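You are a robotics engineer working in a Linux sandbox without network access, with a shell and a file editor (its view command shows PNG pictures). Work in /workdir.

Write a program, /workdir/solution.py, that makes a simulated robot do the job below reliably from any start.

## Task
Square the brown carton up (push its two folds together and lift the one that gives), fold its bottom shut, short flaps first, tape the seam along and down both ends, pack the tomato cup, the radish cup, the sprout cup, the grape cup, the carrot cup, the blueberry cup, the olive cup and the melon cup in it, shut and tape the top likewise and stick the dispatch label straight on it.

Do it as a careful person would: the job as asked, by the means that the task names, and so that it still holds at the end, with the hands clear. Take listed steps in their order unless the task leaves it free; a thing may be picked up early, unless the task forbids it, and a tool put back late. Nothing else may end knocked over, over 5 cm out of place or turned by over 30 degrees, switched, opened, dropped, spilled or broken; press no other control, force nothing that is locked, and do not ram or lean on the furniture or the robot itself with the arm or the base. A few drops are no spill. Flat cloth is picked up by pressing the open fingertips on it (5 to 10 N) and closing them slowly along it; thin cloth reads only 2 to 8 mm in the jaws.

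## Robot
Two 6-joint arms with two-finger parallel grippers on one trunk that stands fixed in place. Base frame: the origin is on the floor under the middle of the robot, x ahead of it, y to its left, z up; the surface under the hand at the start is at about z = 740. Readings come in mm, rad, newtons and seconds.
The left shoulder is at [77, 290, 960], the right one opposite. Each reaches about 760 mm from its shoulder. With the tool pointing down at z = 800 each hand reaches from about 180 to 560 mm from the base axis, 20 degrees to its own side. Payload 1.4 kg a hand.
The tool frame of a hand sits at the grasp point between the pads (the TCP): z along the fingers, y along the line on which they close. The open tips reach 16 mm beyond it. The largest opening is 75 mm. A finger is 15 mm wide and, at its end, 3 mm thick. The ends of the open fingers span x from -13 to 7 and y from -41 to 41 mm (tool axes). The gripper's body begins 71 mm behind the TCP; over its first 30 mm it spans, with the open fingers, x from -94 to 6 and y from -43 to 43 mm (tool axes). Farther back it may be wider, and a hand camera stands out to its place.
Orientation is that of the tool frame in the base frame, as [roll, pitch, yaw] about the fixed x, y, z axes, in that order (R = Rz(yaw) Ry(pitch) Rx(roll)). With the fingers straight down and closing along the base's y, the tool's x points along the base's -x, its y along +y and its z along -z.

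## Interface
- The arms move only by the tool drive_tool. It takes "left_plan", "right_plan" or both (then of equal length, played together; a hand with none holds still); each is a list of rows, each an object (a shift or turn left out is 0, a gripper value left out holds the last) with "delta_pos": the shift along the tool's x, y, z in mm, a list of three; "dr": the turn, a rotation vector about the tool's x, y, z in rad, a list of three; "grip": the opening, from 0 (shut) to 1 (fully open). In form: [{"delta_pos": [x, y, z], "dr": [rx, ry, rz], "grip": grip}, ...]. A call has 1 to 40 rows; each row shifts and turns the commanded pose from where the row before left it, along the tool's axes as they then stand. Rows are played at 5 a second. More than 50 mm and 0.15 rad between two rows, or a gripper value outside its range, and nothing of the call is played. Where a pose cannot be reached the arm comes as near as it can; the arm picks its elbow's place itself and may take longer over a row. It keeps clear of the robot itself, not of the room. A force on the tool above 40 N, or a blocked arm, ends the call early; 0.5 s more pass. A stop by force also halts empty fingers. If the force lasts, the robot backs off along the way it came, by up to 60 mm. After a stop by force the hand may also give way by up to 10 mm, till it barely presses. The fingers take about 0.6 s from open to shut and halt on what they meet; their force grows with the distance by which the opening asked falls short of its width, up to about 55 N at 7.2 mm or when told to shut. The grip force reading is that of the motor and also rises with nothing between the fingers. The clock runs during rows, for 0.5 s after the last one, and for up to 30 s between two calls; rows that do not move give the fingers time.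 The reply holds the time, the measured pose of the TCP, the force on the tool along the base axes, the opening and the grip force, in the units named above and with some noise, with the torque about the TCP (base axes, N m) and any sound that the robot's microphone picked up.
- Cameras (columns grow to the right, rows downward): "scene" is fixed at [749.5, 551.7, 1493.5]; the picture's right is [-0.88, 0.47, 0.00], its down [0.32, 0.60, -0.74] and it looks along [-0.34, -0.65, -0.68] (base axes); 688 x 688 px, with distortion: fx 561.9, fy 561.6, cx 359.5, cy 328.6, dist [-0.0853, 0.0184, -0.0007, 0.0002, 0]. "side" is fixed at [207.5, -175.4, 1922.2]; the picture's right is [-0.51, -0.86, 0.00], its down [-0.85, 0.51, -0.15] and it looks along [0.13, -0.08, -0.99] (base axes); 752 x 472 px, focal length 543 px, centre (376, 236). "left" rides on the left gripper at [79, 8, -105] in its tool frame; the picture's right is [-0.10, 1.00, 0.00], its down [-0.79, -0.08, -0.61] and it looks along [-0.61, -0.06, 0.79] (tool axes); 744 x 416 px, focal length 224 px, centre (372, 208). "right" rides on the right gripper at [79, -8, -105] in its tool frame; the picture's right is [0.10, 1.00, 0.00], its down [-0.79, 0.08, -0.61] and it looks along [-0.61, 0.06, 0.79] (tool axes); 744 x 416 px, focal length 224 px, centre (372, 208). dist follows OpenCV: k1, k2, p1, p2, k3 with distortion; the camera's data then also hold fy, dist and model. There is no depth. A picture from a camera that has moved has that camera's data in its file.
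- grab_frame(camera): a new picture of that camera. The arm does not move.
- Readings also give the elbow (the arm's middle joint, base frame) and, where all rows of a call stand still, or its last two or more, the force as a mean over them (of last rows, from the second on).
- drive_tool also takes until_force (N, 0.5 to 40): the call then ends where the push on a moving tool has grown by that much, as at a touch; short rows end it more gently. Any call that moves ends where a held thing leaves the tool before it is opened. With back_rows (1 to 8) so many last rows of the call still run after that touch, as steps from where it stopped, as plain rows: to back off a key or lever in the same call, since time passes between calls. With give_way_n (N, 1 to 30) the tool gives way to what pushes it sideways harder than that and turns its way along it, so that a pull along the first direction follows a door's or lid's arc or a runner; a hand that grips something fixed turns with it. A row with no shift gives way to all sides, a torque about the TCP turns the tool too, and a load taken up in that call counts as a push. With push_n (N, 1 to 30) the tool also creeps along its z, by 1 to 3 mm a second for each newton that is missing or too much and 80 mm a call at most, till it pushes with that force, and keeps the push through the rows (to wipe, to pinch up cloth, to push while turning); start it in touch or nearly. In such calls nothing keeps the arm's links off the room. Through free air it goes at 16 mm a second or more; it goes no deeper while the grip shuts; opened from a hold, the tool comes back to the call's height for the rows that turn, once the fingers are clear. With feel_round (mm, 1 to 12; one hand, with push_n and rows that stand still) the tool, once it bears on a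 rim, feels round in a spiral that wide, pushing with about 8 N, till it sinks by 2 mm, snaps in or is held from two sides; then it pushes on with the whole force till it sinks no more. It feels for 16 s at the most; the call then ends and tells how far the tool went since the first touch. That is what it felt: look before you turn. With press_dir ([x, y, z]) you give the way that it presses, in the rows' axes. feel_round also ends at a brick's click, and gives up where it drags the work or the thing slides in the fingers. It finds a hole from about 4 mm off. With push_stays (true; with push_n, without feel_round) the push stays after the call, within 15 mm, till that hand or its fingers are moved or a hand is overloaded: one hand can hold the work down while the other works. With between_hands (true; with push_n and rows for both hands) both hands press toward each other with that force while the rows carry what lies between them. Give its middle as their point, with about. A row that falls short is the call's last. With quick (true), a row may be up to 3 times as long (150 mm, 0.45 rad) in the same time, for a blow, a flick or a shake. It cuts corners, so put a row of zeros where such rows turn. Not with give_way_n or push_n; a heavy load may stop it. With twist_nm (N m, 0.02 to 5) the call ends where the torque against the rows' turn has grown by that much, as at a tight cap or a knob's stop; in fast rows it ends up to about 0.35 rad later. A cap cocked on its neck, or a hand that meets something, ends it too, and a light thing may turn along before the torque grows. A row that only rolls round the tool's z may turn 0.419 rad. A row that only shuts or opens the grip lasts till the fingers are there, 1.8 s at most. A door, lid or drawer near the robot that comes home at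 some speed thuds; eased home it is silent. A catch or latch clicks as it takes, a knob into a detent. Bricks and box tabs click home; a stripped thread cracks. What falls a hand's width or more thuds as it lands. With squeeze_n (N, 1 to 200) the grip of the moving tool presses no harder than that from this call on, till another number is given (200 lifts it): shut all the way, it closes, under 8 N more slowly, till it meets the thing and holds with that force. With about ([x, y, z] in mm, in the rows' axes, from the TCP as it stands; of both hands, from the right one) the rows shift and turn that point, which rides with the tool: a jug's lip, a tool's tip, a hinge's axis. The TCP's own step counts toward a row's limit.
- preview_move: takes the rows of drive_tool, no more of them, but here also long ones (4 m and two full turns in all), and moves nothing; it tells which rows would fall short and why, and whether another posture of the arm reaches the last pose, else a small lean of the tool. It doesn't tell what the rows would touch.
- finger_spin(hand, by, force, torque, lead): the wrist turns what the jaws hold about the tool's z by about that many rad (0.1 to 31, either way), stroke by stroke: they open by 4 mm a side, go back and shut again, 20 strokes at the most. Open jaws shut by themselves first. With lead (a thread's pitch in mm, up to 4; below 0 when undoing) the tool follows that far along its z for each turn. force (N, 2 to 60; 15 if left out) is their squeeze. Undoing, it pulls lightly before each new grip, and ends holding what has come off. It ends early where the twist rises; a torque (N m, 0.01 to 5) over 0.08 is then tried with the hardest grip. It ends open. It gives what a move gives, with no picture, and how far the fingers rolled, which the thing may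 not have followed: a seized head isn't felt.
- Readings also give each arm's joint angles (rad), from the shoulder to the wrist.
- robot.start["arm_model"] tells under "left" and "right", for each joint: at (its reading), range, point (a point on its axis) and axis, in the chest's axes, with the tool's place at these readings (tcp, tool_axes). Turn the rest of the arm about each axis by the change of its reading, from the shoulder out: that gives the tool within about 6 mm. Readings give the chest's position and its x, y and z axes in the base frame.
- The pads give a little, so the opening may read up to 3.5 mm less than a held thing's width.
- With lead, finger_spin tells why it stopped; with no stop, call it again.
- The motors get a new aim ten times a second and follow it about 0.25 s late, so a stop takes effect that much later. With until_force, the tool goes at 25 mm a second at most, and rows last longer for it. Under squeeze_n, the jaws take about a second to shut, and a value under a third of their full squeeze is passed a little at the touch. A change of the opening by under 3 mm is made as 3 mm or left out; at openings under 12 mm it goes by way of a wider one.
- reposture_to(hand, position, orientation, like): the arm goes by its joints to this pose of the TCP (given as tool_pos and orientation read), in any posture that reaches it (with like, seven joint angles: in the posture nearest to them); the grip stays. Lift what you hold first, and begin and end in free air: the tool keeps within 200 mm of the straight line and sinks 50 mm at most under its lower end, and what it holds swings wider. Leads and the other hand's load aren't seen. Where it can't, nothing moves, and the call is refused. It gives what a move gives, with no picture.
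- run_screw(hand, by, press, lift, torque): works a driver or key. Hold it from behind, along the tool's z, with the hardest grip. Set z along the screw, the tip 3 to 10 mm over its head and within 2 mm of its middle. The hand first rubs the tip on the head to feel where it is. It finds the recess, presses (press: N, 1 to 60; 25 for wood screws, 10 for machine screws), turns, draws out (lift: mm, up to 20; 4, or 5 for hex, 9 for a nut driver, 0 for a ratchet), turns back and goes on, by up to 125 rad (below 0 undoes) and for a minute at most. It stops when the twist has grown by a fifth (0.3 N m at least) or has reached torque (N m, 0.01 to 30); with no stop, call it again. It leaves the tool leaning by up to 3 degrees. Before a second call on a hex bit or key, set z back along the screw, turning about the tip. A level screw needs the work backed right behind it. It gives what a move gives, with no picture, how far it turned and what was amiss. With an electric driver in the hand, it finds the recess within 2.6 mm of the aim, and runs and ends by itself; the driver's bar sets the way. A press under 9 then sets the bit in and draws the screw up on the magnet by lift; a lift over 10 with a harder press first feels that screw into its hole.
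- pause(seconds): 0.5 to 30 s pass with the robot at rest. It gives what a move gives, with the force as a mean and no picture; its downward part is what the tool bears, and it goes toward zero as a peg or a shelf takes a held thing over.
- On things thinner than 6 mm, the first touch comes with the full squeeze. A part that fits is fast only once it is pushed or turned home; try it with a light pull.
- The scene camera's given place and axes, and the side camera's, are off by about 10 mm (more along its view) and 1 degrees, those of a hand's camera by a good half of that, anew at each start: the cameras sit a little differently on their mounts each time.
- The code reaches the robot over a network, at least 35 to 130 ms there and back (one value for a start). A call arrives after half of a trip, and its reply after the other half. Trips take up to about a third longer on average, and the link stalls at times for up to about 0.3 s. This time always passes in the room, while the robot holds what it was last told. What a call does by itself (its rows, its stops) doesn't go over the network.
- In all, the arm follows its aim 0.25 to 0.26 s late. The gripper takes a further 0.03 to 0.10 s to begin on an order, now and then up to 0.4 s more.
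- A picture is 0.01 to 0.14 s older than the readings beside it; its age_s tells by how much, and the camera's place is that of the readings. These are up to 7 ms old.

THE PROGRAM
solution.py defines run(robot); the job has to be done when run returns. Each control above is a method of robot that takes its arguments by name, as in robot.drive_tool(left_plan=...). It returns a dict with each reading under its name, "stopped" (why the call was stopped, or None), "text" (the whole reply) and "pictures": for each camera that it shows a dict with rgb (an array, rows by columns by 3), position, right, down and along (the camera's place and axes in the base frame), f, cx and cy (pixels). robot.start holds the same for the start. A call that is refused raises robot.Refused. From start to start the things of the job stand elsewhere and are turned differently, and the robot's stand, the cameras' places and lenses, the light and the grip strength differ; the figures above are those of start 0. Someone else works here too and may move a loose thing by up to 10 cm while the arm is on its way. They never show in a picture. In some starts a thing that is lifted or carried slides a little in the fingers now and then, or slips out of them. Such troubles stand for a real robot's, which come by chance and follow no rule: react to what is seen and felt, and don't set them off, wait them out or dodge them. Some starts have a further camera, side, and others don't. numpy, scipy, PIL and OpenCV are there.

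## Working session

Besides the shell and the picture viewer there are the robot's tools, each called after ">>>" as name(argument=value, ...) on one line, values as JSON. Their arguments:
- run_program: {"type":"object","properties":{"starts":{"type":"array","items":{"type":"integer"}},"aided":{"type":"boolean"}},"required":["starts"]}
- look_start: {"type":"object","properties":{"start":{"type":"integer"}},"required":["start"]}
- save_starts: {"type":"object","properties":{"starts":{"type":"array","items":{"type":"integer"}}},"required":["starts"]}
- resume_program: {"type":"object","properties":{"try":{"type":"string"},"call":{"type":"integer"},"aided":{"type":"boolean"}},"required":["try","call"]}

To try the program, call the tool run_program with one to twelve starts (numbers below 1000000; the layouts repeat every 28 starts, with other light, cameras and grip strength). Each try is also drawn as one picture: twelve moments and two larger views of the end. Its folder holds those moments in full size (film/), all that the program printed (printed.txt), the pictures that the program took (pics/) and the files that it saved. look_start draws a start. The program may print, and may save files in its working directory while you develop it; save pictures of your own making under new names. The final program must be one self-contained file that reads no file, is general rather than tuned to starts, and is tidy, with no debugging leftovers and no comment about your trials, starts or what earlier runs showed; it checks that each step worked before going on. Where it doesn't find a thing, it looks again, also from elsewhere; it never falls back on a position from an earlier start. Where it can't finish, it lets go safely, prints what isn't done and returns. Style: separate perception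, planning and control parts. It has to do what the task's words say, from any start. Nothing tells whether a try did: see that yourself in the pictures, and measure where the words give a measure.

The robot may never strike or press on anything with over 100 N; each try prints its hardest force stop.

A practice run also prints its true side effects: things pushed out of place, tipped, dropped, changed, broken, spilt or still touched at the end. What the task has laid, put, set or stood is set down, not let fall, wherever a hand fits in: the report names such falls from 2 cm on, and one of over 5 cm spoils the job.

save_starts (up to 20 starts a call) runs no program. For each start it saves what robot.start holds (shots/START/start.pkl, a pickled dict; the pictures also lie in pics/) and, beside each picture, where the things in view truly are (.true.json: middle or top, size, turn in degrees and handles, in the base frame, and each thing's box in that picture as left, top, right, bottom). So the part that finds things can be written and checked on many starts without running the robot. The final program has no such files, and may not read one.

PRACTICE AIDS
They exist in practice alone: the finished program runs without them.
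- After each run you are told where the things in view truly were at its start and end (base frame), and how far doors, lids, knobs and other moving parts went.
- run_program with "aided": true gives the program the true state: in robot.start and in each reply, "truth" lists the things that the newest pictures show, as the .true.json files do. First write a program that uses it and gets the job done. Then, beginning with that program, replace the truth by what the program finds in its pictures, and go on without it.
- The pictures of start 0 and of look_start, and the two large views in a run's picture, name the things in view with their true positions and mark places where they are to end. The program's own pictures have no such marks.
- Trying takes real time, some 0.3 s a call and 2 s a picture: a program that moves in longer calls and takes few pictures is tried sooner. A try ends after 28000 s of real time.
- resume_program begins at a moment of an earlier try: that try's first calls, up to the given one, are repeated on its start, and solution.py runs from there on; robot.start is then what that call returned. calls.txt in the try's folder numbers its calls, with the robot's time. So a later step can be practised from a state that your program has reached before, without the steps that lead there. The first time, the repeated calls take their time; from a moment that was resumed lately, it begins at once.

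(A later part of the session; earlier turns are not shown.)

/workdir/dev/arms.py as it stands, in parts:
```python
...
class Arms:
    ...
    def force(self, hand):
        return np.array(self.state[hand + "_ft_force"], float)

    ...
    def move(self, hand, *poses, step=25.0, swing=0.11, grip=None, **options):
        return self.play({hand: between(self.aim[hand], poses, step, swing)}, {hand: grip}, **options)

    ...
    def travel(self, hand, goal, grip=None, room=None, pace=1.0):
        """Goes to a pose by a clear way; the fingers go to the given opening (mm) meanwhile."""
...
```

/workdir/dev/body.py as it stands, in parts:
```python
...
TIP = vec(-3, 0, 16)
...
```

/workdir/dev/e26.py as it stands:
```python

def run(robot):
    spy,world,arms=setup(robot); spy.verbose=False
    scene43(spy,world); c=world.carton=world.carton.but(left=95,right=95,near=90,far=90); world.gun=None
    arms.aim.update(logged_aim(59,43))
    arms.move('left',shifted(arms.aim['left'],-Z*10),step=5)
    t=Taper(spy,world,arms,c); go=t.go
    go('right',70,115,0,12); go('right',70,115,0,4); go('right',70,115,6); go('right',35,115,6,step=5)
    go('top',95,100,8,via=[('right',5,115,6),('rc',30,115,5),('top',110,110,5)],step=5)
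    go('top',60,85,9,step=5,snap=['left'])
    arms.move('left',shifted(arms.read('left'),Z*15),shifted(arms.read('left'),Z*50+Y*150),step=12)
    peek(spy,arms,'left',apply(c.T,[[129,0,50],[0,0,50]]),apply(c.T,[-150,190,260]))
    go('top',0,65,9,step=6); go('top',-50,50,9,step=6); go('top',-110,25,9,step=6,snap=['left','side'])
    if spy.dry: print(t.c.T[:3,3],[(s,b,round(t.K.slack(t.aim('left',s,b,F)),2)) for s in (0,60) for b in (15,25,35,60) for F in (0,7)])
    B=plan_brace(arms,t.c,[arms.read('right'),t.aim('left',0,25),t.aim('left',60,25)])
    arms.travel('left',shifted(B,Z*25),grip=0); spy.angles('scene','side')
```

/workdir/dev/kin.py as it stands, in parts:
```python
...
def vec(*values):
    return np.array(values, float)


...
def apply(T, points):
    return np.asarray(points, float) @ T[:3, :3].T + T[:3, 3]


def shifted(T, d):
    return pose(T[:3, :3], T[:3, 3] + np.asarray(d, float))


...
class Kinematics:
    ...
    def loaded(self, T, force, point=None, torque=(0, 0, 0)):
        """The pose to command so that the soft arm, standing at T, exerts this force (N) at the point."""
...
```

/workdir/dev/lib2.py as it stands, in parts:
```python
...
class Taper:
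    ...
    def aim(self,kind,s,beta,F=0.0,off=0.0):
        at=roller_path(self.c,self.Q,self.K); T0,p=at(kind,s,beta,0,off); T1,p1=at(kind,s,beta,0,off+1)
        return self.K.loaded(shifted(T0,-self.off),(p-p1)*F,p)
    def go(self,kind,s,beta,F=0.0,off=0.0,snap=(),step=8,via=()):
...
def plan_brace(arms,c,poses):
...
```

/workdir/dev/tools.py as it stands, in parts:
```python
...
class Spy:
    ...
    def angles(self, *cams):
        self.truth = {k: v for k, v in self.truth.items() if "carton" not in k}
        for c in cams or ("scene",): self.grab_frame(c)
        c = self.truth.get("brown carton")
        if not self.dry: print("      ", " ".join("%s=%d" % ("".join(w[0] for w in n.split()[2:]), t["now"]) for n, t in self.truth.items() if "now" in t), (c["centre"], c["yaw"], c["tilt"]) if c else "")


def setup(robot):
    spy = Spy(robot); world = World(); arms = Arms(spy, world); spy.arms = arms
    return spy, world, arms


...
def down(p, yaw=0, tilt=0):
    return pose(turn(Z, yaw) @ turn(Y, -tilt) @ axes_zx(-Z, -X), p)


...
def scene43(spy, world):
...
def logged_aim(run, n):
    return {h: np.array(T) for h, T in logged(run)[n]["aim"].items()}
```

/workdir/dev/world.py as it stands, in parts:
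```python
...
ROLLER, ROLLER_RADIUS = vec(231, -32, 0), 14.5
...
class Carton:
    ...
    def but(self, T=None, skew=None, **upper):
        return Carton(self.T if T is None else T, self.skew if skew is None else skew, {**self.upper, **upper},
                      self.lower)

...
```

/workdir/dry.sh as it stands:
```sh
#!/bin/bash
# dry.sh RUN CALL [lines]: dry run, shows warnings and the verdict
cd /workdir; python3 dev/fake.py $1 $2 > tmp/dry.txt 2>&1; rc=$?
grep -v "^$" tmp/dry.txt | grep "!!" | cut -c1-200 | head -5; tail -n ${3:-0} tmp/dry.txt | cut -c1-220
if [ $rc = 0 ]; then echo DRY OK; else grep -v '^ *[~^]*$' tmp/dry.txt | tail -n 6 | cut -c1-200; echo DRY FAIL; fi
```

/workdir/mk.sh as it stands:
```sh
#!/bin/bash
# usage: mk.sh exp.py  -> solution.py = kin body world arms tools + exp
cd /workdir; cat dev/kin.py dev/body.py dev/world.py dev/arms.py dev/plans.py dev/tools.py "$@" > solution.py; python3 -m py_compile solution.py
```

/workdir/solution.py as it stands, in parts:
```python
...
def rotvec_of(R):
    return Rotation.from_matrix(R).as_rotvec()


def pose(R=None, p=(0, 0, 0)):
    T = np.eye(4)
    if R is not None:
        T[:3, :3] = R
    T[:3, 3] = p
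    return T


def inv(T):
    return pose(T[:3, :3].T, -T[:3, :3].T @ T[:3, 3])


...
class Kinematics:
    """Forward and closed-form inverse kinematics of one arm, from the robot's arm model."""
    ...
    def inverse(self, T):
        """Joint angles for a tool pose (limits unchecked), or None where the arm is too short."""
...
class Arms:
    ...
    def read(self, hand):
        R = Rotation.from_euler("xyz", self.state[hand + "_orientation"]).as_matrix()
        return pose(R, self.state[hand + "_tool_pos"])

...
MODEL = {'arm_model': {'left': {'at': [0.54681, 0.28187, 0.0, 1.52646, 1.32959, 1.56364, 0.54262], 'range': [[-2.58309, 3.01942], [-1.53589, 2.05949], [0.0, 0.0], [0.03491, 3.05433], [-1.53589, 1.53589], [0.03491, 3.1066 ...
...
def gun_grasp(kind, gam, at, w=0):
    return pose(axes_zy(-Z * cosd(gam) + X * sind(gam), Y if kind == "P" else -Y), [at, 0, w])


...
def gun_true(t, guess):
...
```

>>> resume_program(try="059_start11", call=176, aided=true)

```text
start 11: the program crashed; ended at 279 s after 26 calls; force stops 0; side effects: cup gun is still touched; picture: runs/064_start11/film.png
truly, at the start (base frame, mm): brown carton middle [435.0, 65.0, 742.0], turned -90.0 degrees; tomato cup middle [408.0, 251.0, 770.0], turned 72.0 degrees; brown carton inside top [393.0, 65.0, 828.0], turned -90.0 degrees; radish cup middle [323.0, -532.0, 770.0], turned 174.0 degrees; sprout cup middle [404.0, 373.0, 770.0], turned 97.0 degrees; grape cup middle [504.0, 273.0, 770.0], turned 157.0 degrees; carrot cup middle [660.0, 352.0, 770.0], turned 110.0 degrees; blueberry cup middle [569.0, 384.0, 770.0], turned 164.0 degrees; olive cup middle [620.0, 210.0, 770.0], turned -94.0 degrees; melon cup middle [778.0, 278.0, 770.0], turned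 -145.0 degrees; dispatch label middle [510.0, -475.0, 815.0], turned -90.0 degrees; brown carton back bottom flap middle [344.0, -105.0, 752.0], turned to 0.0 degrees (shut 90.0, open 0.0); brown carton front bottom flap middle [344.0, 65.0, 742.0], turned to 0.0 degrees (shut 90.0, open 0.0); brown carton left bottom flap middle [348.0, 105.0, 749.0], turned to 0.0 degrees (shut 90.0, open 0.0); brown carton back wall middle [435.0, -105.0, 752.0], turned to 178.0 degrees (shut 90.0, open 0.0); brown carton left wall middle [435.0, 105.0, 749.0], turned to 2.0 degrees (shut 90.0, open 0.0)
truly, at the end (base frame, mm): brown carton middle [318.0, 104.0, 874.0], turned -89.0 degrees; tomato cup middle [346.0, 475.0, 770.0], turned 82.0 degrees; brown carton inside top [405.0, 105.0, 916.0], turned -89.0 degrees; radish cup middle [323.0, -532.0, 770.0], turned 174.0 degrees; sprout cup middle [414.0, 380.0, 770.0], turned 100.0 degrees; grape cup middle [475.0, 489.0, 770.0], turned 155.0 degrees; carrot cup middle [660.0, 352.0, 770.0], turned 110.0 degrees; blueberry cup middle [569.0, 384.0, 770.0], turned 164.0 degrees; olive cup middle [620.0, 210.0, 770.0], turned -94.0 degrees; melon cup middle [778.0, 278.0, 770.0], turned -145.0 degrees; dispatch label middle [510.0, -475.0, 815.0], turned -90.0 degrees; red tape gun middle [397.0, -17.0, 1071.0], turned -109.0 degrees; brown carton back bottom flap middle [458.0, 99.0, 949.0], turned to 51.7 degrees (shut 90.0, open 0.0); brown carton front bottom flap middle [353.0, 104.0, 948.0], turned to 53.3 degrees (shut 90.0, open 0.0); brown carton right bottom flap middle [408.0, 17.0, 912.0], turned to 98.7 degrees (shut 90.0, open 0.0); brown carton back wall middle [492.0, 99.0, 874.0], turned to 92.3 degrees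 (shut 90.0, open 0.0)
truly, parts that move: brown carton back bottom flap turns from 90 (shut) to 0 (open) degrees: 0 at the start, 0 to 90.8 on the way, 51.7 at the end; brown carton front bottom flap turns from 90 (shut) to 0 (open) degrees: 0 at the start, 0 to 90.9 on the way, 53.3 at the end; brown carton left bottom flap turns from 90 (shut) to 0 (open) degrees: 0 at the start, 0 to 101.9 on the way, 97.9 at the end; brown carton back wall turns from 90 (shut) to 0 (open) degrees: 178 at the start, 90.4 to 178 on the way, 92.3 at the end; brown carton left wall turns from 90 (shut) to 0 (open) degrees: 2 at the start, 2 to 89.6 on the way, 89.6 at the end; brown carton right bottom flap turns from 90 (shut) to 0 (open) degrees: 99.1 at the start, 98.7 to 99.1 on the way, 98.7 at the end; brown carton right wall turns from 90 (shut) to 0 (open) degrees: 87.7 at the start, 87.7 to 87.7 on the way, 87.7 at the end
('right', 70, 115, 0) true [157.5  -4.3 -22.4] b116 felt [ 1.9  1.3 -1. ] [318.0, -87.0] [90.8, 90.9]
('right', 70, 115, 0) true [151.3   2.3 -16.2] b116 felt [ 3.4  2.4 -2.5] [318.0, -87.0] [90.8, 90.9]
('right', 70, 115, 6) true [144.3   1.7 -17.1] b115 felt [ 2.2  6.9 -1.2] [318.0, -87.0] [90.8, 90.9]
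  9 250.1 go:1078          R[ 423 -325 1056] e[  3 -17   5] a9 F[ 1 -7 -8] o21.8 heard: rip
('right', 35, 115, 6) true [143.8  -3.9  13.4] b114 felt [ 3.7  8.9 -2.6] [318.0, -87.0] [90.8, 90.9]
 11 255.6 go:1078          R[ 406 -246 1086] e[-4 -9  1] a6 F[-2 -5 -7] o21.8 heard: rip
('top', 95, 100, 8) true [142.4 -54.   18.8] b87 felt [ 2.2  5.3 -4.2] [318.0, -87.0] [90.8, 90.9]
('top', 60, 85, 9) true [142.  -48.4  29.9] b63 felt [-6.3  8.8  2.8] [318.0, -87.0] [90.8, 90.9]
 16 265.2 run:1115         L[ 439  121 1010] e[ 2 -4 10] a3 F[ 4 -4  0] o34.9 heard: snap
('top', 0, 65, 9) true [142.7 -16.7  50.6] b58 felt [ -2.4   1.6 -10. ] [320.0, 46.0] [51.7, 53.5]
 21 277.2 go:1078          R[ 403   25 1109] e[   0 -194   20] a19 F[ -6 -29  -3] o21.8 right hand out of reach, approached as far as the arm can: row 16 (row 16: the arm would meet the other arm; short by 5.0 mm and 0
('top', -50, 50, 9) true [145.1 -20.6  53.1] b60 felt [0. 0. 0.] [318.0, 103.0] [51.7, 53.3]
 23 278.2 go:1078          R[ 403   25 1109] e[  -4 -232   42] a26 F[ -6 -28  -4] o21.8 right hand out of reach, approached as far as the arm can: row 1 (row 1: the arm would meet the other arm; short by 6.0 mm and 0.0
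('top', -110, 25, 9) true [144.3 -20.2  52.7] b61 felt [0. 0. 0.] [318.0, 104.0] [51.7, 53.3]
Traceback (most recent call last):
  File "solution.py", line 1119, in run
    B=plan_brace(arms,t.c,[arms.read('right'),t.aim('left',0,25),t.aim('left',60,25)])
  File "solution.py", line 1094, in plan_brace
    R=np.vstack([arm_balls(kin['right'],kin['right'].inverse(T),arms.tool_balls('right',22)) for T in poses])
                 ~~~~~~~~~^^^^^^^^^^^^^^^^^^^^^^^^^^^^^^^^^^^^^^^^^^^^^^^^^^^^^^^^^^^^^^^^^^
  File "solution.py", line 258, in arm_balls
    links = kin.chain(q)
  File "solution.py", line 143, in chain
    R = rot(self.axes[k] * (q[k] - self.q0[k]))
                            ~^^^
TypeError: 'NoneType' object is not subscriptable
```

```bash
cd /workdir && cat > tmp/t4.py <<'E'
import sys
exec(open('solution.py').read().split('def run(robot)')[0])
import glob
for run in sys.argv[1:]:
  L=[eval(l) for l in open(glob.glob('runs/%03d_*'%int(run))[0]+'/log.txt')]
  Q=gun_grasp('Q',0,40,0); s=None; K=Kinematics(MODEL,'right'); last=None
  for d in L:
    if d['n']>0: s=d; continue
    if s is None or s is last: continue
    t=[t for t in d['truth'] if t['name']=='red tape gun']
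    if not t: continue
    last=s; r=s['s']
    T=pose(Rotation.from_euler('xyz',r['right_orientation']).as_matrix(),r['right_tool_pos'])
    G=gun_true(t[0],T@inv(Q)); E=inv(T)@G@Q
    q=np.array(r['right_joint angles'])[Kinematics.USED]; qa=K.inverse(np.array(s['aim']['right']))
    print(run,s['n'],'rot',np.degrees(rotvec_of(E[:3,:3])),'pos',E[:3,3],'tau',np.round((qa-q)*K.STIFFNESS,1) if qa is not None else 0,'M',T[:3,:3].T@r['right_moment'],'F',T[:3,:3].T@r['right_ft_force'],r['right_opening'])
E
python3 tmp/t4.py 63 64 | cut -c1-200; python3 mont.py 64 scene,left 3 1.0 4:10 150,60,560,416
```

```text
63 3 rot [ 3.1  5.4 -0.4] pos [ 8.3 -4.1  7.7] tau [-0.1  1.2  2.  -0.3  0.1  0.1] M [-0.   0.   0.1] F [ 1.6 -0.9  0.4] 21.8
63 5 rot [ 3.9  5.4 -0.7] pos [ 8.5 -4.   7.1] tau [-0.1  2.   1.6 -0.1  0.   0.2] M [-0.1 -0.1  0.1] F [ 5.9 -1.8 -3.7] 21.8
63 7 rot [ 3.2  5.5 -0.6] pos [ 8.2 -6.3  7.6] tau [ 0.6  1.3  2.  -0.1 -0.3  0.7] M [-0.1 -0.  -0.3] F [ 2.1 -4.3  2.4] 21.8
63 9 rot [-1.   5.9 -0.3] pos [ 7.8 -7.7  6.7] tau [ 1.   2.6  2.3 -0.1 -0.9  1.7] M [-0.3  0.1 -1. ] F [ 5.  -8.7  0. ] 21.8
63 11 rot [ 0.8  5.8 -0.6] pos [ 8.  -7.4  6.8] tau [ 1.4  3.2  0.5 -0.3 -0.9  1.8] M [-0.2 -0.1 -1. ] F [ 8.3 -9.4  0.6] 21.8
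63 13 rot [ 4.   4.3 -0.2] pos [ 5.3 -9.7  8.6] tau [ 1.2  3.3  3.6 -0.1 -1.   1.7] M [ 0.   0.1 -1. ] F [-0.8 -3.9 -1.7] 21.8
63 15 rot [ 4.2  4.3 -0.3] pos [ 5.8 -9.9  8.6] tau [ 1.5  3.2  2.   0.2 -1.1  1.7] M [ 0.  -0.2 -1. ] F [ 6.1 -6.   0.5] 21.8
63 17 rot [4.3 3.1 1. ] pos [  1.5 -13.   10.3] tau [ 1.3  1.7  4.3  0.4 -1.1  1.3] M [-0.1 -0.  -1.1] F [ -0.2 -10.3   4.8] 21.8
63 19 rot [3.1 3.2 1. ] pos [  1.3 -12.8   9.2] tau [ 2.2  2.1  3.5  0.6 -1.   1.3] M [-0.  -0.1 -1. ] F [ 1.8 -9.4  2.8] 21.8
63 22 rot [2.8 4.4 0.7] pos [ 6.8 -8.3  7.8] tau [ 0.8  9.1  1.3  0.5 -0.3  0.2] M [-0.  -0.2  0.1] F [ 2.6 -3.1  0. ] 21.8
63 24 rot [ 0.9  5.6 -0.7] pos [ 8.  -3.8  6.1] tau [-3.1  9.2 -1.9 -0.1 -0.2  0.3] M [-0.1 -0.2  0.1] F [ 7.2 -1.7 -1.4] 21.8
63 26 rot [ 0.2  6.4 -1.4] pos [12.2 -1.9  5.3] tau [-5.3  9.4 -2.1 -0.1 -0.2  0.4] M [-0.   0.1  0.1] F [ 0.4 -1.2  1.3] 21.8
63 28 rot [ 2.1  6.4 -2. ] pos [10.3 -0.6  5.9] tau [-4.   8.8 -4.6  0.1 -0.3  0.6] M [-0.1 -0.1  0. ] F [ 9.6 -3.  -3.3] 21.8
63 30 rot [ 2.6  6.4 -3.1] pos [ 9.1 -0.9  6.1] tau [-4.9  5.6 -7.  -0.2 -0.9  1.6] M [-0.2 -0.1 -0.6] F [11.1 -4.8 -2.6] 21.8
63 32 rot [ 1.1  5.5 -4.8] pos [ 7.7 -0.1  6.1] tau [-3.3  3.5 -8.9  0.  -1.5  3.1] M [-0.2  0.1 -1.5] F [ 6.1 -7.7 -2.8] 22.0
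63 36 rot [ 0.3  4.9 -3.4] pos [8.5 0.3 6.3] tau [-5.1  3.5 -8.9  0.8 -0.4  1. ] M [ 0. -0.  0.] F [ 4.4 -0.5 -0.7] 21.8
63 38 rot [ 1.   4.5 -3.5] pos [7.9 0.8 6.1] tau [-4.2  1.7 -9.8  1.2 -0.1  1.1] M [-0.   0.1  0.1] F [ 0.9 -0.8  0.2] 21.8
63 41 rot [ 2.9  4.1 -4.8] pos [ 5.7 -2.8  7.8] tau [  4.9  14.4 -34.    2.2  -3.9   2.5] M [-0.4 -0.3  0.6] F [ 21.6 -25.2   5.6] 21.8
64 3 rot [2.7 4.7 1.3] pos [ 6.9 -7.2  9.4] tau [ 0.3  1.1  4.9 -0.2  0.   0.1] M [-0.1 -0.1 -0.1] F [ 5.2 -3.1 -1.2] 21.8
64 5 rot [2.9 4.8 1.3] pos [ 7.  -8.3  8.8] tau [-0.1  1.3  4.4 -0.1  0.1  0.1] M [-0.1 -0.1 -0.1] F [ 5.9 -2.4 -1.3] 21.8
64 7 rot [4.6 4.2 0.1] pos [  5.1 -10.3   9.1] tau [ 1.   3.3  5.1  0.  -0.8  1.2] M [-0.1  0.  -0.8] F [  1.8 -10.2   4.5] 21.8
64 9 rot [5.  4.2 0.1] pos [  4.9 -10.5   8.2] tau [ 2.2  3.3  0.5  0.3 -0.9  1.4] M [-0.2 -0.1 -1. ] F [ 4.8 -9.9  0.5] 21.8
64 11 rot [ 1.6  6.2 -2. ] pos [ 6.5 -4.1  6. ] tau [-3.9  7.6 -4.3 -0.  -0.7  1.2] M [-0.1 -0.3 -0.4] F [ 7.4 -4.7 -0.6] 21.8
64 13 rot [ 1.6  5.9 -3.6] pos [ 5.  -1.5  5.8] tau [-3.7  4.9 -6.8 -0.5 -1.   2.1] M [-0.3 -0.2 -0.9] F [ 8.9 -6.9 -1.5] 21.8
64 17 rot [ 1.2  5.6 -3.1] pos [ 5.3 -1.   6.3] tau [-4.7  4.2 -6.2  0.3 -0.3  0.7] M [0. 0. 0.] F [ 5.6 -0.5 -1.4] 21.8
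64 19 rot [ 1.4  5.  -4.1] pos [2.8 2.  6.4] tau [ -3.8  -1.2 -10.3   1.5  -0.3   1.2] M [-0.1 -0.   0.2] F [ 8.1 -3.  -3.5] 21.8
64 21 rot [ 3.3  4.7 -3.7] pos [ 1.1 -1.7  6.9] tau [  33.   193.2 -264.9    6.4   -2.2   -0.4] M [-0.5 -0.4  1.4] F [ 15.9 -24.9  -0.6] 21.8
64 23 rot [ 3.5  4.7 -3.3] pos [ 0.9 -1.3  6.9] tau 0 M [-0.4 -0.4  1.3] F [ 16.2 -24.1  -0.8] 21.8
runs/064_start11 6 (712, 1230, 3)
```

View /workdir/tmp/m.png

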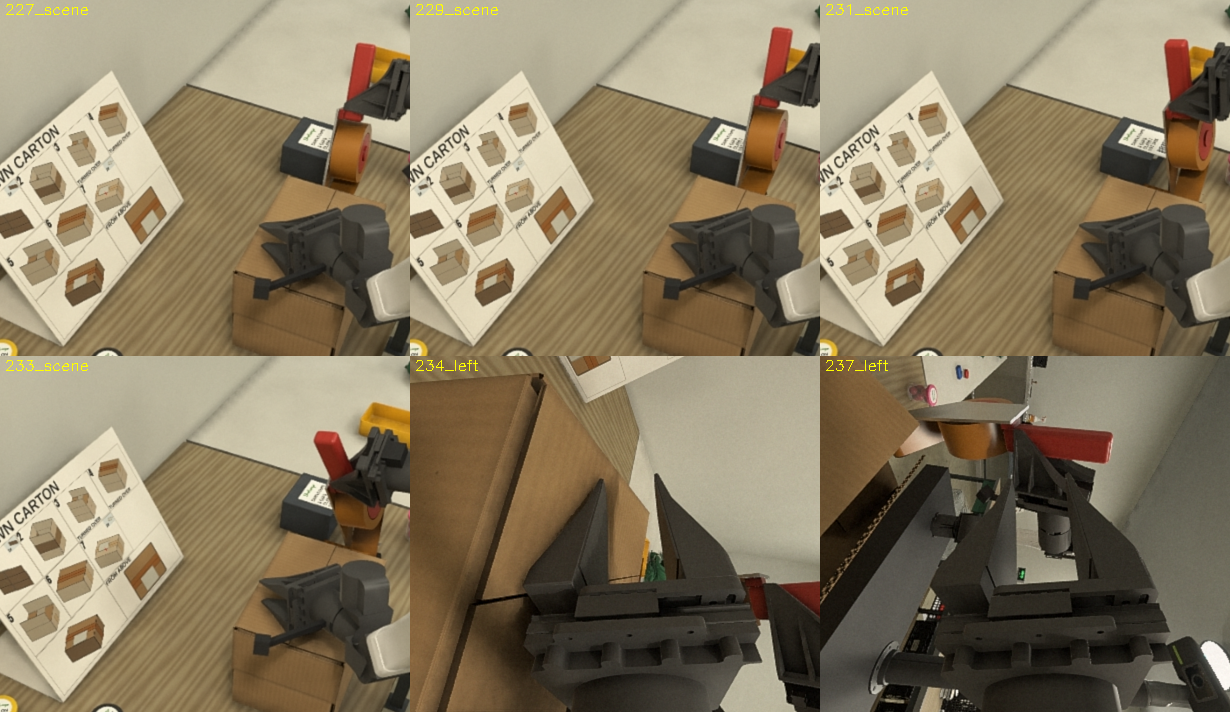

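```bash
cd /workdir && python3 - <<'E'
s=open('dev/e26.py').read()
a=s.index("    go('right',70,115,0,12)"); b=s.index("    arms.move('left',shifted(arms.read")
s=s[:a]+"""    go('right',70,115,0,12); go('right',70,115,0,4); go('right',70,115,6); go('right',35,115,6,step=5); go('right',3,115,6,step=5)
    go('right',-2,115,0,0,step=6); go('top',135,115,0,8,via=[('rc',30,115,0,6)],step=5); go('top',115,115,0,6,step=5); go('top',115,115,1,0,step=4)
    go('top',113,115,8,step=5); go('top',90,105,8,step=5)
    go('top',60,85,9,step=5,snap=['side'])
    if not spy.dry and apply(inv(t.c.T),apply(arms.read('right')@inv(t.Q),ROLLER)+t.off)[0]>100: return
"""+s[b:]
open('dev/e26.py','w').write(s)
E
./mk.sh dev/lib2.py dev/e26.py && ./dry.sh 59 176 1
```

```text
brace [-26.  64.   7. -74. -54.] [ 0.8 30.9 32.9]
DRY OK
```

>>> resume_program(try="059_start11", call=176, aided=true)

```text
start 11: the program crashed; ended at 287 s after 38 calls; force stops 0; side effects: cup gun is still touched; picture: runs/065_start11/film.png
truly, at the start (base frame, mm): brown carton middle [435.0, 65.0, 742.0], turned -90.0 degrees; tomato cup middle [408.0, 251.0, 770.0], turned 72.0 degrees; brown carton inside top [393.0, 65.0, 828.0], turned -90.0 degrees; radish cup middle [323.0, -532.0, 770.0], turned 174.0 degrees; sprout cup middle [404.0, 373.0, 770.0], turned 97.0 degrees; grape cup middle [504.0, 273.0, 770.0], turned 157.0 degrees; carrot cup middle [660.0, 352.0, 770.0], turned 110.0 degrees; blueberry cup middle [569.0, 384.0, 770.0], turned 164.0 degrees; olive cup middle [620.0, 210.0, 770.0], turned -94.0 degrees; melon cup middle [778.0, 278.0, 770.0], turned -145.0 degrees; dispatch label middle [510.0, -475.0, 815.0], turned -90.0 degrees; brown carton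 back bottom flap middle [344.0, -105.0, 752.0], turned to 0.0 degrees (shut 90.0, open 0.0); brown carton front bottom flap middle [344.0, 65.0, 742.0], turned to 0.0 degrees (shut 90.0, open 0.0); brown carton left bottom flap middle [348.0, 105.0, 749.0], turned to 0.0 degrees (shut 90.0, open 0.0); brown carton back wall middle [435.0, -105.0, 752.0], turned to 178.0 degrees (shut 90.0, open 0.0); brown carton left wall middle [435.0, 105.0, 749.0], turned to 2.0 degrees (shut 90.0, open 0.0)
truly, at the end (base frame, mm): brown carton middle [313.0, -88.0, 874.0], turned -86.0 degrees; tomato cup middle [346.0, 475.0, 770.0], turned 82.0 degrees; brown carton inside top [399.0, -82.0, 916.0], turned -86.0 degrees; radish cup middle [323.0, -532.0, 770.0], turned 174.0 degrees; sprout cup middle [414.0, 380.0, 770.0], turned 100.0 degrees; grape cup middle [475.0, 489.0, 770.0], turned 155.0 degrees; carrot cup middle [660.0, 352.0, 770.0], turned 110.0 degrees; blueberry cup middle [569.0, 384.0, 770.0], turned 164.0 degrees; olive cup middle [620.0, 210.0, 770.0], turned -94.0 degrees; melon cup middle [778.0, 278.0, 770.0], turned -145.0 degrees; dispatch label middle [510.0, -475.0, 815.0], turned -90.0 degrees; red tape gun middle [388.0, -32.0, 1081.0], turned -107.0 degrees; brown carton left bottom flap middle [394.0, 2.0, 911.0], turned to 99.5 degrees (shut 90.0, open 0.0); brown carton back bottom flap middle [443.0, -80.0, 921.0], turned to 90.8 degrees (shut 90.0, open 0.0); brown carton front bottom flap middle [356.0, -85.0, 921.0], turned to 90.8 degrees (shut 90.0, open 0.0); brown carton left wall middle [391.0, 44.0, 874.0], turned to 89.6 degrees (shut 90.0, open 0.0)
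truly, parts that move: brown carton back bottom flap turns from 90 (shut) to 0 (open) degrees: 0 at the start, 0 to 90.9 on the way, 90.8 at the end; brown carton front bottom flap turns from 90 (shut) to 0 (open) degrees: 0 at the start, 0 to 90.9 on the way, 90.8 at the end; brown carton left bottom flap turns from 90 (shut) to 0 (open) degrees: 0 at the start, 0 to 101.9 on the way, 99.5 at the end; brown carton back wall turns from 90 (shut) to 0 (open) degrees: 178 at the start, 90.4 to 178 on the way, 90.4 at the end; brown carton left wall turns from 90 (shut) to 0 (open) degrees: 2 at the start, 2 to 89.6 on the way, 89.6 at the end; brown carton right bottom flap turns from 90 (shut) to 0 (open) degrees: 101.8 at the start, 101.8 to 101.8 on the way, 101.8 at the end; brown carton left top flap turns from 90 (shut) to 0 (open) degrees: 0.5 at the start, 0.5 to 0.5 on the way, 0.5 at the end
, 6) true [145.2  -4.   45.3] b114 felt [ 5.4  9.9 -3.7] [318.0, -87.0] [90.8, 90.9]
('right', -2, 115, 0) true [143.5  -1.9  53.3] b114 felt [ 3.1  2.7 -2.1] [318.0, -87.0] [90.8, 90.9]
('top', 135, 115, 0) true [133.9  -5.4  74.5] b114 felt [ 2.7  2.2 -1.6] [318.0, -87.0] [90.8, 90.9]
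('top', 115, 115, 0) true [118.   -2.7  71.4] b114 felt [ 4.1  3.2 -2.5] [318.0, -87.0] [90.8, 90.9]
('top', 115, 115, 1) true [117.4  -4.9  64.5] b114 felt [ 6.1  4.4 -5. ] [318.0, -87.0] [90.8, 90.9]
 21 260.9 go:1078          R[ 421 -297 1106] e[ 2  2 37] a8 F[ 2 -2  6] o21.8 heard: rip
('top', 113, 115, 8) true [116.   -6.   64.3] b114 felt [  5.5   4.3 -11.1] [318.0, -87.0] [90.8, 90.9]
 23 263.7 go:1078          R[ 418 -248 1123] e[ 5  2 47] a11 F[-1 -3  2] o21.8 heard: rip
('top', 90, 105, 8) true [96.9 -5.5 65.9] b103 felt [  3.3   3.2 -11. ] [318.0, -87.0] [90.8, 90.9]
 25 268.4 go:1078          R[ 414 -155 1135] e[ 1  2 39] a9 F[-2  0  6] o21.8 heard: rip
('top', 60, 85, 9) true [79.8 -4.2 64.7] b79 felt [ -0.6   2.7 -10.9] [318.0, -87.0] [90.9, 90.9]
 31 281.7 go:1078          R[ 406  -25 1121] e[-4 -5 13] a5 F[-2 -7 -3] o21.8 heard: rip, rip, rip
('top', 0, 65, 9) true [15.6  1.  65. ] b58 felt [  2.    1.  -17.5] [313.0, -88.0] [90.9, 90.8]
 33 285.4 go:1078          R[ 394   12 1114] e[ -5 -68  23] a17 F[ -7 -30   5] o21.8 right hand out of reach, approached as far as the arm can: row 15 (row 15: the arm would meet the other arm; short by 5.0 mm and 0
('top', -50, 50, 9) true [-18.3 -20.8  64.6] b57 felt [0. 0. 0.] [313.0, -88.0] [90.9, 90.8]
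 35 286.4 go:1078          R[ 394   12 1114] e[   2 -188   81] a29 F[ -6 -28   5] o21.8 right hand out of reach, approached as far as the arm can: row 1 (row 1: the arm would meet the other arm; short by 6.0 mm and 0.0
('top', -110, 25, 9) true [-18.3 -20.8  64.6] b57 felt [0. 0. 0.] [313.0, -88.0] [90.8, 90.8]
brace [-60.  65. -86. -88.  36.] [ 0.7 -7.4 29.1]
Traceback (most recent call last):
  File "solution.py", line 1122, in run
    arms.travel('left',shifted(B,Z*25),grip=0); spy.angles('scene','side')
    ~~~~~~~~~~~^^^^^^^^^^^^^^^^^^^^^^^^^^^^^^^
  File "solution.py", line 599, in travel
    raise Trouble("something is in the %s arm's way" % hand)
<run_path>.Trouble: something is in the left arm's way
```

```bash
cd /workdir && sed -n 199,206p runs/065_start11/calls.txt | cut -c1-100; cat > dev/e27.py <<'E'

def run(robot):
    spy,world,arms=setup(robot); spy.verbose=False
    scene43(spy,world); c=world.carton=world.carton.but(left=95,right=95,near=90,far=90); world.gun=None
    arms.aim.update(logged_aim(65,25))
    t=Taper(spy,world,arms,c); go=t.go; t.off=vec(-10,0,-5)
    go('top',60,85,9,step=5)
    arms.move('left',shifted(arms.read('left'),Z*15),shifted(arms.read('left'),Z*50+Y*150),step=12)
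    arms.travel('left',down(vec(300,520,1000),30),grip=0)
    go('top',0,65,9,step=6); go('top',-50,50,9,step=6); go('top',-90,35,9,step=6); go('top',-115,25,9,step=6,snap=['side'])
    B=plan_brace(arms,t.c,[arms.read('right'),t.aim('left',0,25),t.aim('left',60,25)])
    arms.travel('left',shifted(B,Z*25),grip=0); spy.angles('scene','side')
E
./mk.sh dev/lib2.py dev/e27.py && ./dry.sh 65 203 2
```

```text
199 263.7 s drive_tool
200 263.8 s grab_frame
201 268.4 s drive_tool
202 268.6 s grab_frame
203 268.7 s grab_frame
204 273.7 s drive_tool
205 276.4 s drive_tool
206 276.5 s grab_frame
  6 280.2 run>:1113        L[ 300  520 1000] e[0 0 0] a0 F[0 0 0] o0.0 !! left margin 0.06 q=[-0.72, 0.38, 1.29, 1.47, 1.57, -0.19]
  6 280.2 run>:1113        L[ 300  520 1000] e[0 0 0] a0 F[0 0 0] o0.0 !! left margin 0.06 q=[-0.72, 0.38, 1.29, 1.47, 1.57, -0.19]
brace [-33.  66.  15. -69. -57.] [ 0.7 33.5 33.1]
DRY OK
```

>>> resume_program(try="065_start11", call=203, aided=true)

```text
start 11: the program ran to its end; ended at 304 s after 17 calls; force stops 0; side effects: cup gun is still touched; picture: runs/066_start11/film.png
truly, at the start (base frame, mm): brown carton middle [435.0, 65.0, 742.0], turned -90.0 degrees; tomato cup middle [408.0, 251.0, 770.0], turned 72.0 degrees; brown carton inside top [393.0, 65.0, 828.0], turned -90.0 degrees; radish cup middle [323.0, -532.0, 770.0], turned 174.0 degrees; sprout cup middle [404.0, 373.0, 770.0], turned 97.0 degrees; grape cup middle [504.0, 273.0, 770.0], turned 157.0 degrees; carrot cup middle [660.0, 352.0, 770.0], turned 110.0 degrees; blueberry cup middle [569.0, 384.0, 770.0], turned 164.0 degrees; olive cup middle [620.0, 210.0, 770.0], turned -94.0 degrees; melon cup middle [778.0, 278.0, 770.0], turned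 -145.0 degrees; dispatch label middle [510.0, -475.0, 815.0], turned -90.0 degrees; brown carton back bottom flap middle [344.0, -105.0, 752.0], turned to 0.0 degrees (shut 90.0, open 0.0); brown carton front bottom flap middle [344.0, 65.0, 742.0], turned to 0.0 degrees (shut 90.0, open 0.0); brown carton left bottom flap middle [348.0, 105.0, 749.0], turned to 0.0 degrees (shut 90.0, open 0.0); brown carton back wall middle [435.0, -105.0, 752.0], turned to 178.0 degrees (shut 90.0, open 0.0); brown carton left wall middle [435.0, 105.0, 749.0], turned to 2.0 degrees (shut 90.0, open 0.0)
truly, at the end (base frame, mm): brown carton middle [313.0, -88.0, 874.0], turned -86.0 degrees; tomato cup middle [346.0, 475.0, 770.0], turned 82.0 degrees; radish cup middle [323.0, -532.0, 770.0], turned 174.0 degrees; sprout cup middle [414.0, 380.0, 770.0], turned 100.0 degrees; grape cup middle [475.0, 489.0, 770.0], turned 155.0 degrees; carrot cup middle [660.0, 352.0, 770.0], turned 110.0 degrees; blueberry cup middle [569.0, 384.0, 770.0], turned 164.0 degrees; olive cup middle [620.0, 210.0, 770.0], turned -94.0 degrees; melon cup middle [778.0, 278.0, 770.0], turned -145.0 degrees; dispatch label middle [510.0, -475.0, 815.0], turned -90.0 degrees; brown carton front bottom flap middle [356.0, -85.0, 921.0], turned to 90.8 degrees (shut 90.0, open 0.0); brown carton left bottom flap middle [394.0, 2.0, 911.0], turned to 99.2 degrees (shut 90.0, open 0.0); red tape gun middle [399.0, 148.0, 1032.0], turned -89.0 degrees; brown carton back bottom flap middle [443.0, -80.0, 921.0], turned to 90.8 degrees (shut 90.0, open 0.0); brown carton left wall middle [392.0, 44.0, 874.0], turned to 89.6 degrees (shut 90.0, open 0.0); brown carton right bottom flap middle [406.0, -167.0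, 911.0], turned to 99.8 degrees (shut 90.0, open 0.0)
truly, parts that move: brown carton back bottom flap turns from 90 (shut) to 0 (open) degrees: 0 at the start, 0 to 90.9 on the way, 90.8 at the end; brown carton front bottom flap turns from 90 (shut) to 0 (open) degrees: 0 at the start, 0 to 90.9 on the way, 90.8 at the end; brown carton left bottom flap turns from 90 (shut) to 0 (open) degrees: 0 at the start, 0 to 101.9 on the way, 99.2 at the end; brown carton back wall turns from 90 (shut) to 0 (open) degrees: 178 at the start, 90.4 to 178 on the way, 90.4 at the end; brown carton left wall turns from 90 (shut) to 0 (open) degrees: 2 at the start, 2 to 89.6 on the way, 89.6 at the end; brown carton right bottom flap turns from 90 (shut) to 0 (open) degrees: 102 at the start, 99.8 to 102 on the way, 99.8 at the end; brown carton left top flap turns from 90 (shut) to 0 (open) degrees: 0.5 at the start, 0.5 to 0.5 on the way, 0.5 at the end
('top', 60, 85, 9) true [80.8 -4.3 64.7] b79 felt [ -1.5   2.4 -10.2] [318.0, -87.0] [90.9, 90.9]
  6 285.7 go:1078          R[ 406  -24 1120] e[-3 -2 12] a5 F[ 0 -2  2] o21.8 heard: rip, rip, rip
('top', 0, 65, 9) true [17.8  2.9 64.9] b57 felt [ -2.8   2.  -14.5] [313.0, -88.0] [90.9, 90.7]
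  8 290.2 go:1078          R[ 397   79 1101] e[-2 -3 10] a6 F[-3 -7  1] o21.8 heard: rip, rip, rip
('top', -50, 50, 9) true [-54.8   7.   63.2] b46 felt [  8.5  -4.7 -26.1] [313.0, -88.0] [90.9, 90.7]
 10 293.8 go:1078          R[ 394  155 1069] e[ 1 -3  8] a8 F[-2 -7  2] o21.8 heard: rip, rip
('top', -90, 35, 9) true [-96.1  10.8  62.8] b32 felt [ 14.1 -11.1 -27.5] [313.0, -88.0] [90.9, 90.7]
 12 296.5 go:1078          R[ 394  197 1042] e[ 3 -3  9] a10 F[1 1 5] o21.8 heard: rip
('top', -115, 25, 9) true [-118.4   11.3   63.4] b21 felt [ 12.  -10.8 -23. ] [313.0, -88.0] [90.8]
brace [-54.  67. 105. -22. -19.] [ 0.2 32.5 29.9]
       fbf=90 lbf=99 bbf=90 lw=89 rbf=99 ([313.0, -88.0, 874.0], -86.0, 90)
```

```bash
cd /workdir && python3 mont.py 66 scene,side 3 0.8 -5: 
```

```text
runs/066_start11 5 (1100, 1806, 3)
```

View /workdir/tmp/m.png

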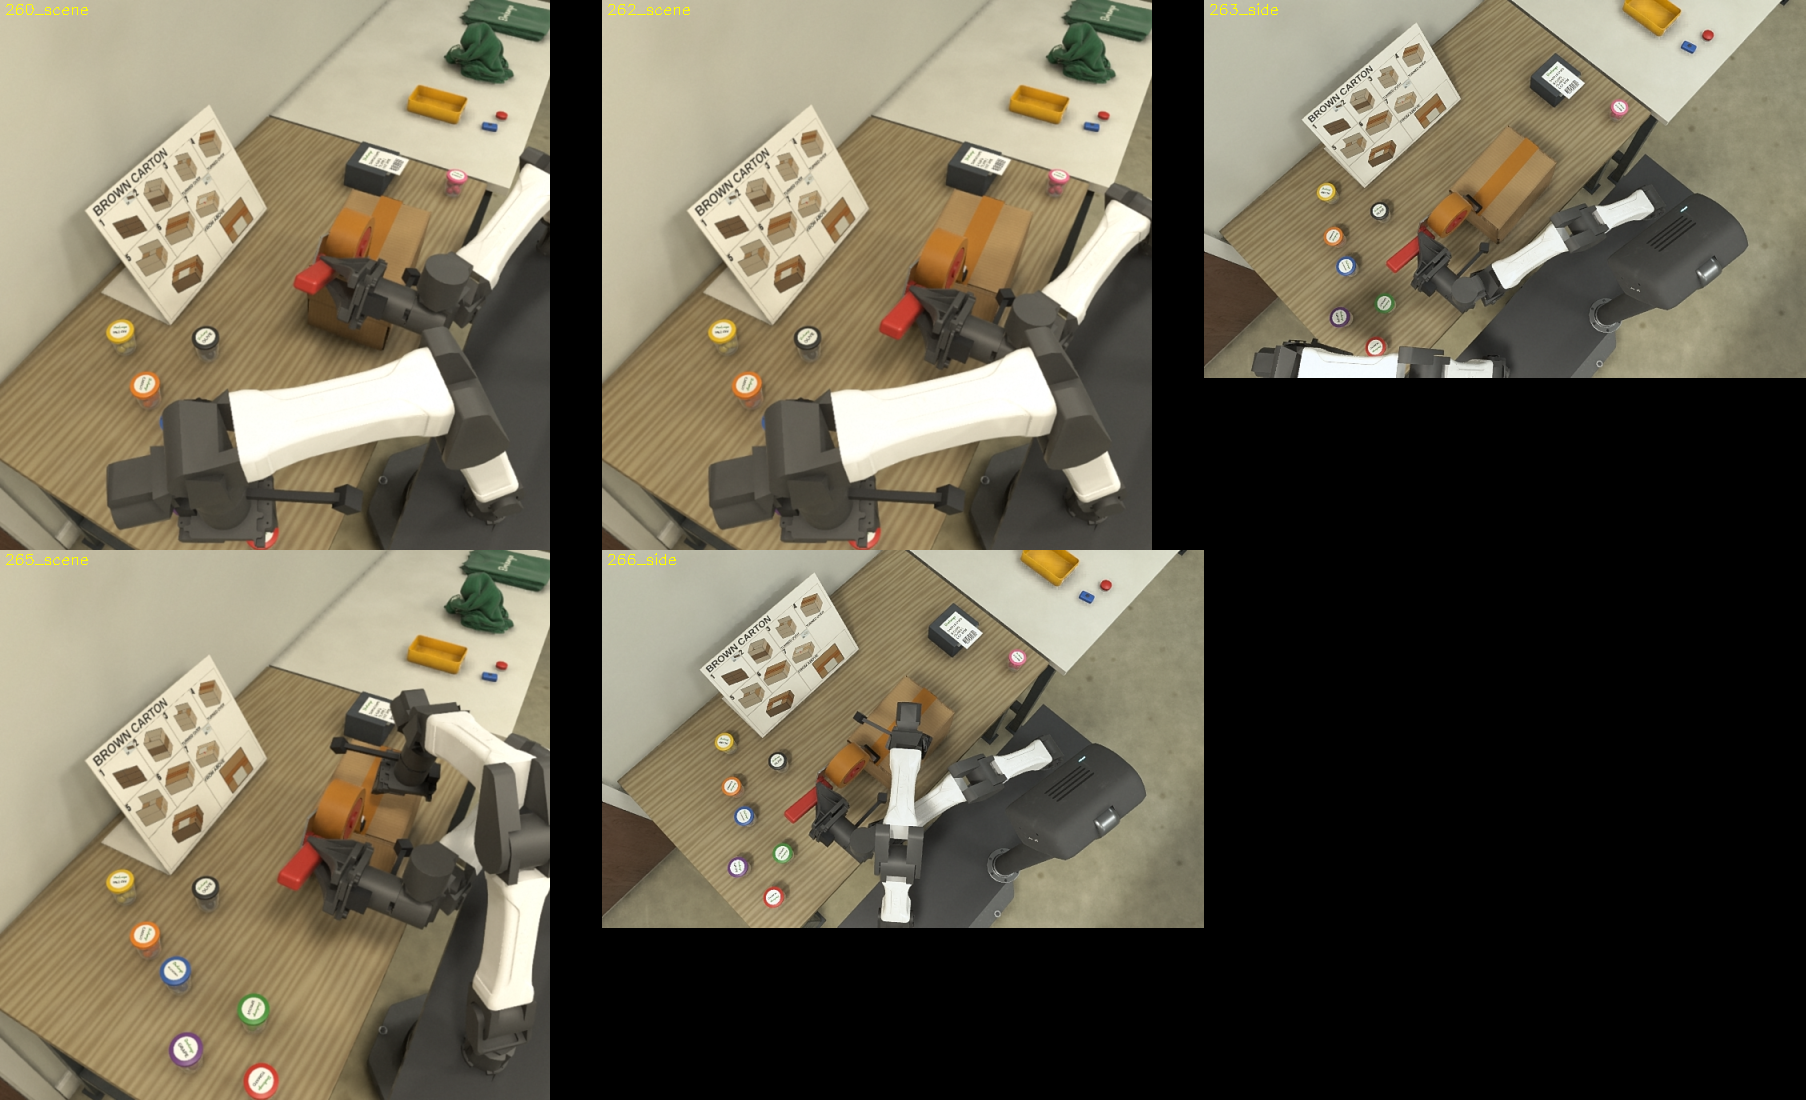

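```bash
cd /workdir && tail -3 runs/066_start11/calls.txt; cat > dev/e28.py <<'E'

def run(robot):
    spy,world,arms=setup(robot); spy.verbose=False
    scene43(spy,world); c=world.carton=world.carton.but(left=95,right=95,near=90,far=90); world.gun=None
    arms.aim.update(logged_aim(66,15))
    t=Taper(spy,world,arms,c); go=t.go; t.off=vec(-10,0,-5)
    B=shifted(arms.aim['left'],-Z*27)
    arms.move('left',B,arms.kin['left'].loaded(B,-Z*25,apply(B,TIP)),step=6); print(arms.force('left'),arms.read('left')[:3,3]-B[:3,3])
    go('top',-118,25,9,step=6); go('top',-122,25,0,2,step=6); go('left',5,25,0,5,via=[('lc',45,25,0,5)],step=5); go('left',10,25,1,0,step=5)
    go('left',10,25,6,step=5); go('left',40,25,6,step=5); go('left',68,25,6,step=5,snap=['side'])
    go('left',68,40,4,step=5); go('left',68,55,3,step=5); go('left',68,65,2,step=5); go('left',68,65,0,20,step=8);  go('left',40,65,0,50,step=8); go('left',-30,65,0,50,step=8)
E
./mk.sh dev/lib2.py dev/e28.py && ./dry.sh 66 220 2; grep -c . runs/066_start11/log.txt; python3 - <<'E'
for l in open('/workdir/runs/066_start11/log.txt'):
    d=eval(l)
    if d['n']>0: print(d['n'],d['tag'],d['s']['t'],end='; ')
E
```

```text
218 303.6 s drive_tool
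219 303.7 s grab_frame
220 303.9 s grab_frame
[0. 0. 0.] [-45.6  40.7 -39.4]
DRY OK
17
2 go 269.9; 4 run 275.1; 5 run> 280.3; 6 go 285.7; 8 go 290.2; 10 go 293.8; 12 go 296.5; 15 run> 303.6; 
```

>>> resume_program(try="066_start11", call=220, aided=true)

```text
start 11: the program ran to its end; ended at 328 s after 29 calls; force stops 0; side effects: cup carton front bottom is still touched; cup gun is still touched; picture: runs/067_start11/film.png
truly, at the start (base frame, mm): brown carton middle [435.0, 65.0, 742.0], turned -90.0 degrees; tomato cup middle [408.0, 251.0, 770.0], turned 72.0 degrees; brown carton inside top [393.0, 65.0, 828.0], turned -90.0 degrees; radish cup middle [323.0, -532.0, 770.0], turned 174.0 degrees; sprout cup middle [404.0, 373.0, 770.0], turned 97.0 degrees; grape cup middle [504.0, 273.0, 770.0], turned 157.0 degrees; carrot cup middle [660.0, 352.0, 770.0], turned 110.0 degrees; blueberry cup middle [569.0, 384.0, 770.0], turned 164.0 degrees; olive cup middle [620.0, 210.0, 770.0], turned -94.0 degrees; melon cup middle [778.0, 278.0, 770.0], turned -145.0 degrees; dispatch label middle [510.0, -475.0, 815.0], turned -90.0 degrees; brown carton back bottom flap middle [344.0, -105.0, 752.0], turned to 0.0 degrees (shut 90.0, open 0.0); brown carton front bottom flap middle [344.0, 65.0, 742.0], turned to 0.0 degrees (shut 90.0, open 0.0); brown carton left bottom flap middle [348.0, 105.0, 749.0], turned to 0.0 degrees (shut 90.0, open 0.0); brown carton back wall middle [435.0, -105.0, 752.0], turned to 178.0 degrees (shut 90.0, open 0.0); brown carton left wall middle [435.0, 105.0, 749.0], turned to 2.0 degrees (shut 90.0, open 0.0)
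truly, at the end (base frame, mm): brown carton middle [316.0, -88.0, 874.0], turned -86.0 degrees; tomato cup middle [346.0, 475.0, 770.0], turned 82.0 degrees; radish cup middle [323.0, -532.0, 770.0], turned 174.0 degrees; sprout cup middle [414.0, 380.0, 770.0], turned 100.0 degrees; grape cup middle [475.0, 489.0, 770.0], turned 155.0 degrees; carrot cup middle [660.0, 352.0, 770.0], turned 110.0 degrees; blueberry cup middle [569.0, 384.0, 770.0], turned 164.0 degrees; olive cup middle [620.0, 210.0, 770.0], turned -94.0 degrees; melon cup middle [778.0, 278.0, 770.0], turned -145.0 degrees; dispatch label middle [510.0, -475.0, 815.0], turned -90.0 degrees; brown carton front bottom flap middle [359.0, -85.0, 921.0], turned to 91.0 degrees (shut 90.0, open 0.0); brown carton left bottom flap middle [397.0, 2.0, 909.0], turned to 102.7 degrees (shut 90.0, open 0.0); brown carton back bottom flap middle [447.0, -80.0, 921.0], turned to 90.6 degrees (shut 90.0, open 0.0); red tape gun middle [398.0, 128.0, 1006.0], turned -95.0 degrees; brown carton left wall middle [395.0, 44.0, 874.0], turned to 89.6 degrees (shut 90.0, open 0.0); brown carton back wall middle [490.0, -77.0, 874.0], turned to 90.4 degrees (shut 90.0, open 0.0)
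truly, parts that move: brown carton back bottom flap turns from 90 (shut) to 0 (open) degrees: 0 at the start, 0 to 90.9 on the way, 90.6 at the end; brown carton front bottom flap turns from 90 (shut) to 0 (open) degrees: 0 at the start, 0 to 91 on the way, 91 at the end; brown carton left bottom flap turns from 90 (shut) to 0 (open) degrees: 0 at the start, 0 to 102.7 on the way, 102.7 at the end; brown carton back wall turns from 90 (shut) to 0 (open) degrees: 178 at the start, 90.4 to 178 on the way, 90.4 at the end; brown carton left wall turns from 90 (shut) to 0 (open) degrees: 2 at the start, 2 to 89.6 on the way, 89.6 at the end; brown carton right bottom flap turns from 90 (shut) to 0 (open) degrees: 102 at the start, 99.8 to 102 on the way, 99.8 at the end; brown carton left top flap turns from 90 (shut) to 0 (open) degrees: 0.5 at the start, 0.5 to 0.5 on the way, 0.5 at the end
] b21 felt [ 10.3 -10.8 -14. ] [316.0, -87.0] [90.9, 90.7]
('left', 10, 25, 1) true [-142.8    9.6   39.8] b20 felt [ 10.8 -11.8 -14.6] [316.0, -87.0] [90.9, 90.7]
 11 315.9 go:1078          R[ 398  218 1020] e[ 3 13  4] a9 F[ 1 19 -6] o21.8 heard: rip
('left', 10, 25, 6) true [-144.9   10.1   38.7] b21 felt [ 12.9 -17.9 -16.4] [316.0, -88.0] [90.9, 90.7]
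 13 317.9 go:1078          R[400 216 999] e[ 3 17 10] a11 F[-2  6  0] o21.8 heard: rip
('left', 40, 25, 6) true [-143.6   17.8   18.7] b21 felt [ 12.2 -17.9 -16.8] [316.0, -88.0] [90.9, 90.7]
('left', 68, 25, 6) true [-143.2   21.5  -11.6] b22 felt [ 10.1 -16.5 -16. ] [316.0, -88.0] [90.9, 90.6]
 18 322.1 go:1078          R[401 200 984] e[  4  32 -13] a8 F[ 2 15 -6] o21.8 right hand out of reach, approached as far as the arm can: row 6 (row 6: the arm would meet the other arm; short by 5.0 mm and 0.0
('left', 68, 40, 4) true [-143.    22.1  -19.9] b30 felt [0. 0. 0.] [316.0, -88.0] [90.9, 90.6]
 20 323.0 go:1078          R[401 200 984] e[  1  70 -42] a18 F[ 0 14 -5] o21.8 right hand out of reach, approached as far as the arm can: row 1 (row 1: the arm would meet the other arm; short by 4.0 mm and 0.0
('left', 68, 55, 3) true [-143.    21.8  -20. ] b30 felt [0. 0. 0.] [316.0, -88.0] [90.9, 90.6]
 22 323.9 go:1078          R[401 200 984] e[ -1  98 -54] a29 F[ 0 13 -6] o21.8 right hand out of reach, approached as far as the arm can: row 1 (row 1: the arm would meet the other arm; short by 5.0 mm and 0.0
('left', 68, 65, 2) true [-143.    21.8  -20. ] b30 felt [0. 0. 0.] [316.0, -88.0] [90.9, 90.6]
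 24 324.9 go:1078          R[401 200 984] e[  1  70 -58] a32 F[ 1 14 -6] o21.8 right hand out of reach, approached as far as the arm can: row 1 (row 1: the arm would meet the other arm; short by 8.0 mm and 0.0
('left', 68, 65, 0) true [-143.    21.8  -20.4] b30 felt [0. 0. 0.] [316.0, -88.0] [90.9, 90.6]
 26 327.2 go:1078          R[ 399  172 1034] e[  1  12 -37] a18 F[-1  1 -8] o21.8 right hand out of reach, approached as far as the arm can: row 8 (row 8: the arm would meet the other arm; short by 6.0 mm and 0.0
('left', 40, 65, 0) true [-144.2   -2.9    1.8] b43 felt [0. 0. 0.] [316.0, -88.0] [91.0, 90.6]
 28 328.2 go:1078          R[ 399  172 1034] e[   3    6 -103] a18 F[ 0  1 -7] o21.8 right hand out of reach, approached as far as the arm can: row 1 (row 1: the arm would meet the other arm; short by 8.0 mm and 0.0
('left', -30, 65, 0) true [-144.5   -2.9    1.2] b43 felt [0. 0. 0.] [316.0, -88.0] [91.0, 90.6]
```

```bash
cd /workdir && head -5 runs/067_start11/printed.txt | cut -c1-200; python3 mont.py 67 scene 4 1.6 -9: 300,270,540,470
```

```text
[ 1.1 -2.5 28.7] [-4.4  3.7 -1.8]
('top', -118, 25, 9) true [-120.8   10.1   63.2] b22 felt [ 12.3 -11.3 -22.5] [316.0, -87.0] [90.8, 90.7]
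('top', -122, 25, 0) true [-124.8    7.4   65.3] b22 felt [ 12.7 -12.8 -15.4] [316.0, -87.0] [90.9, 90.7]
('left', 5, 25, 0) true [-146.8   11.2   44.7] b21 felt [ 10.3 -10.8 -14. ] [316.0, -87.0] [90.9, 90.7]
('left', 10, 25, 1) true [-142.8    9.6   39.8] b20 felt [ 10.8 -11.8 -14.6] [316.0, -87.0] [90.9, 90.7]
runs/067_start11 9 (960, 1536, 3)
```

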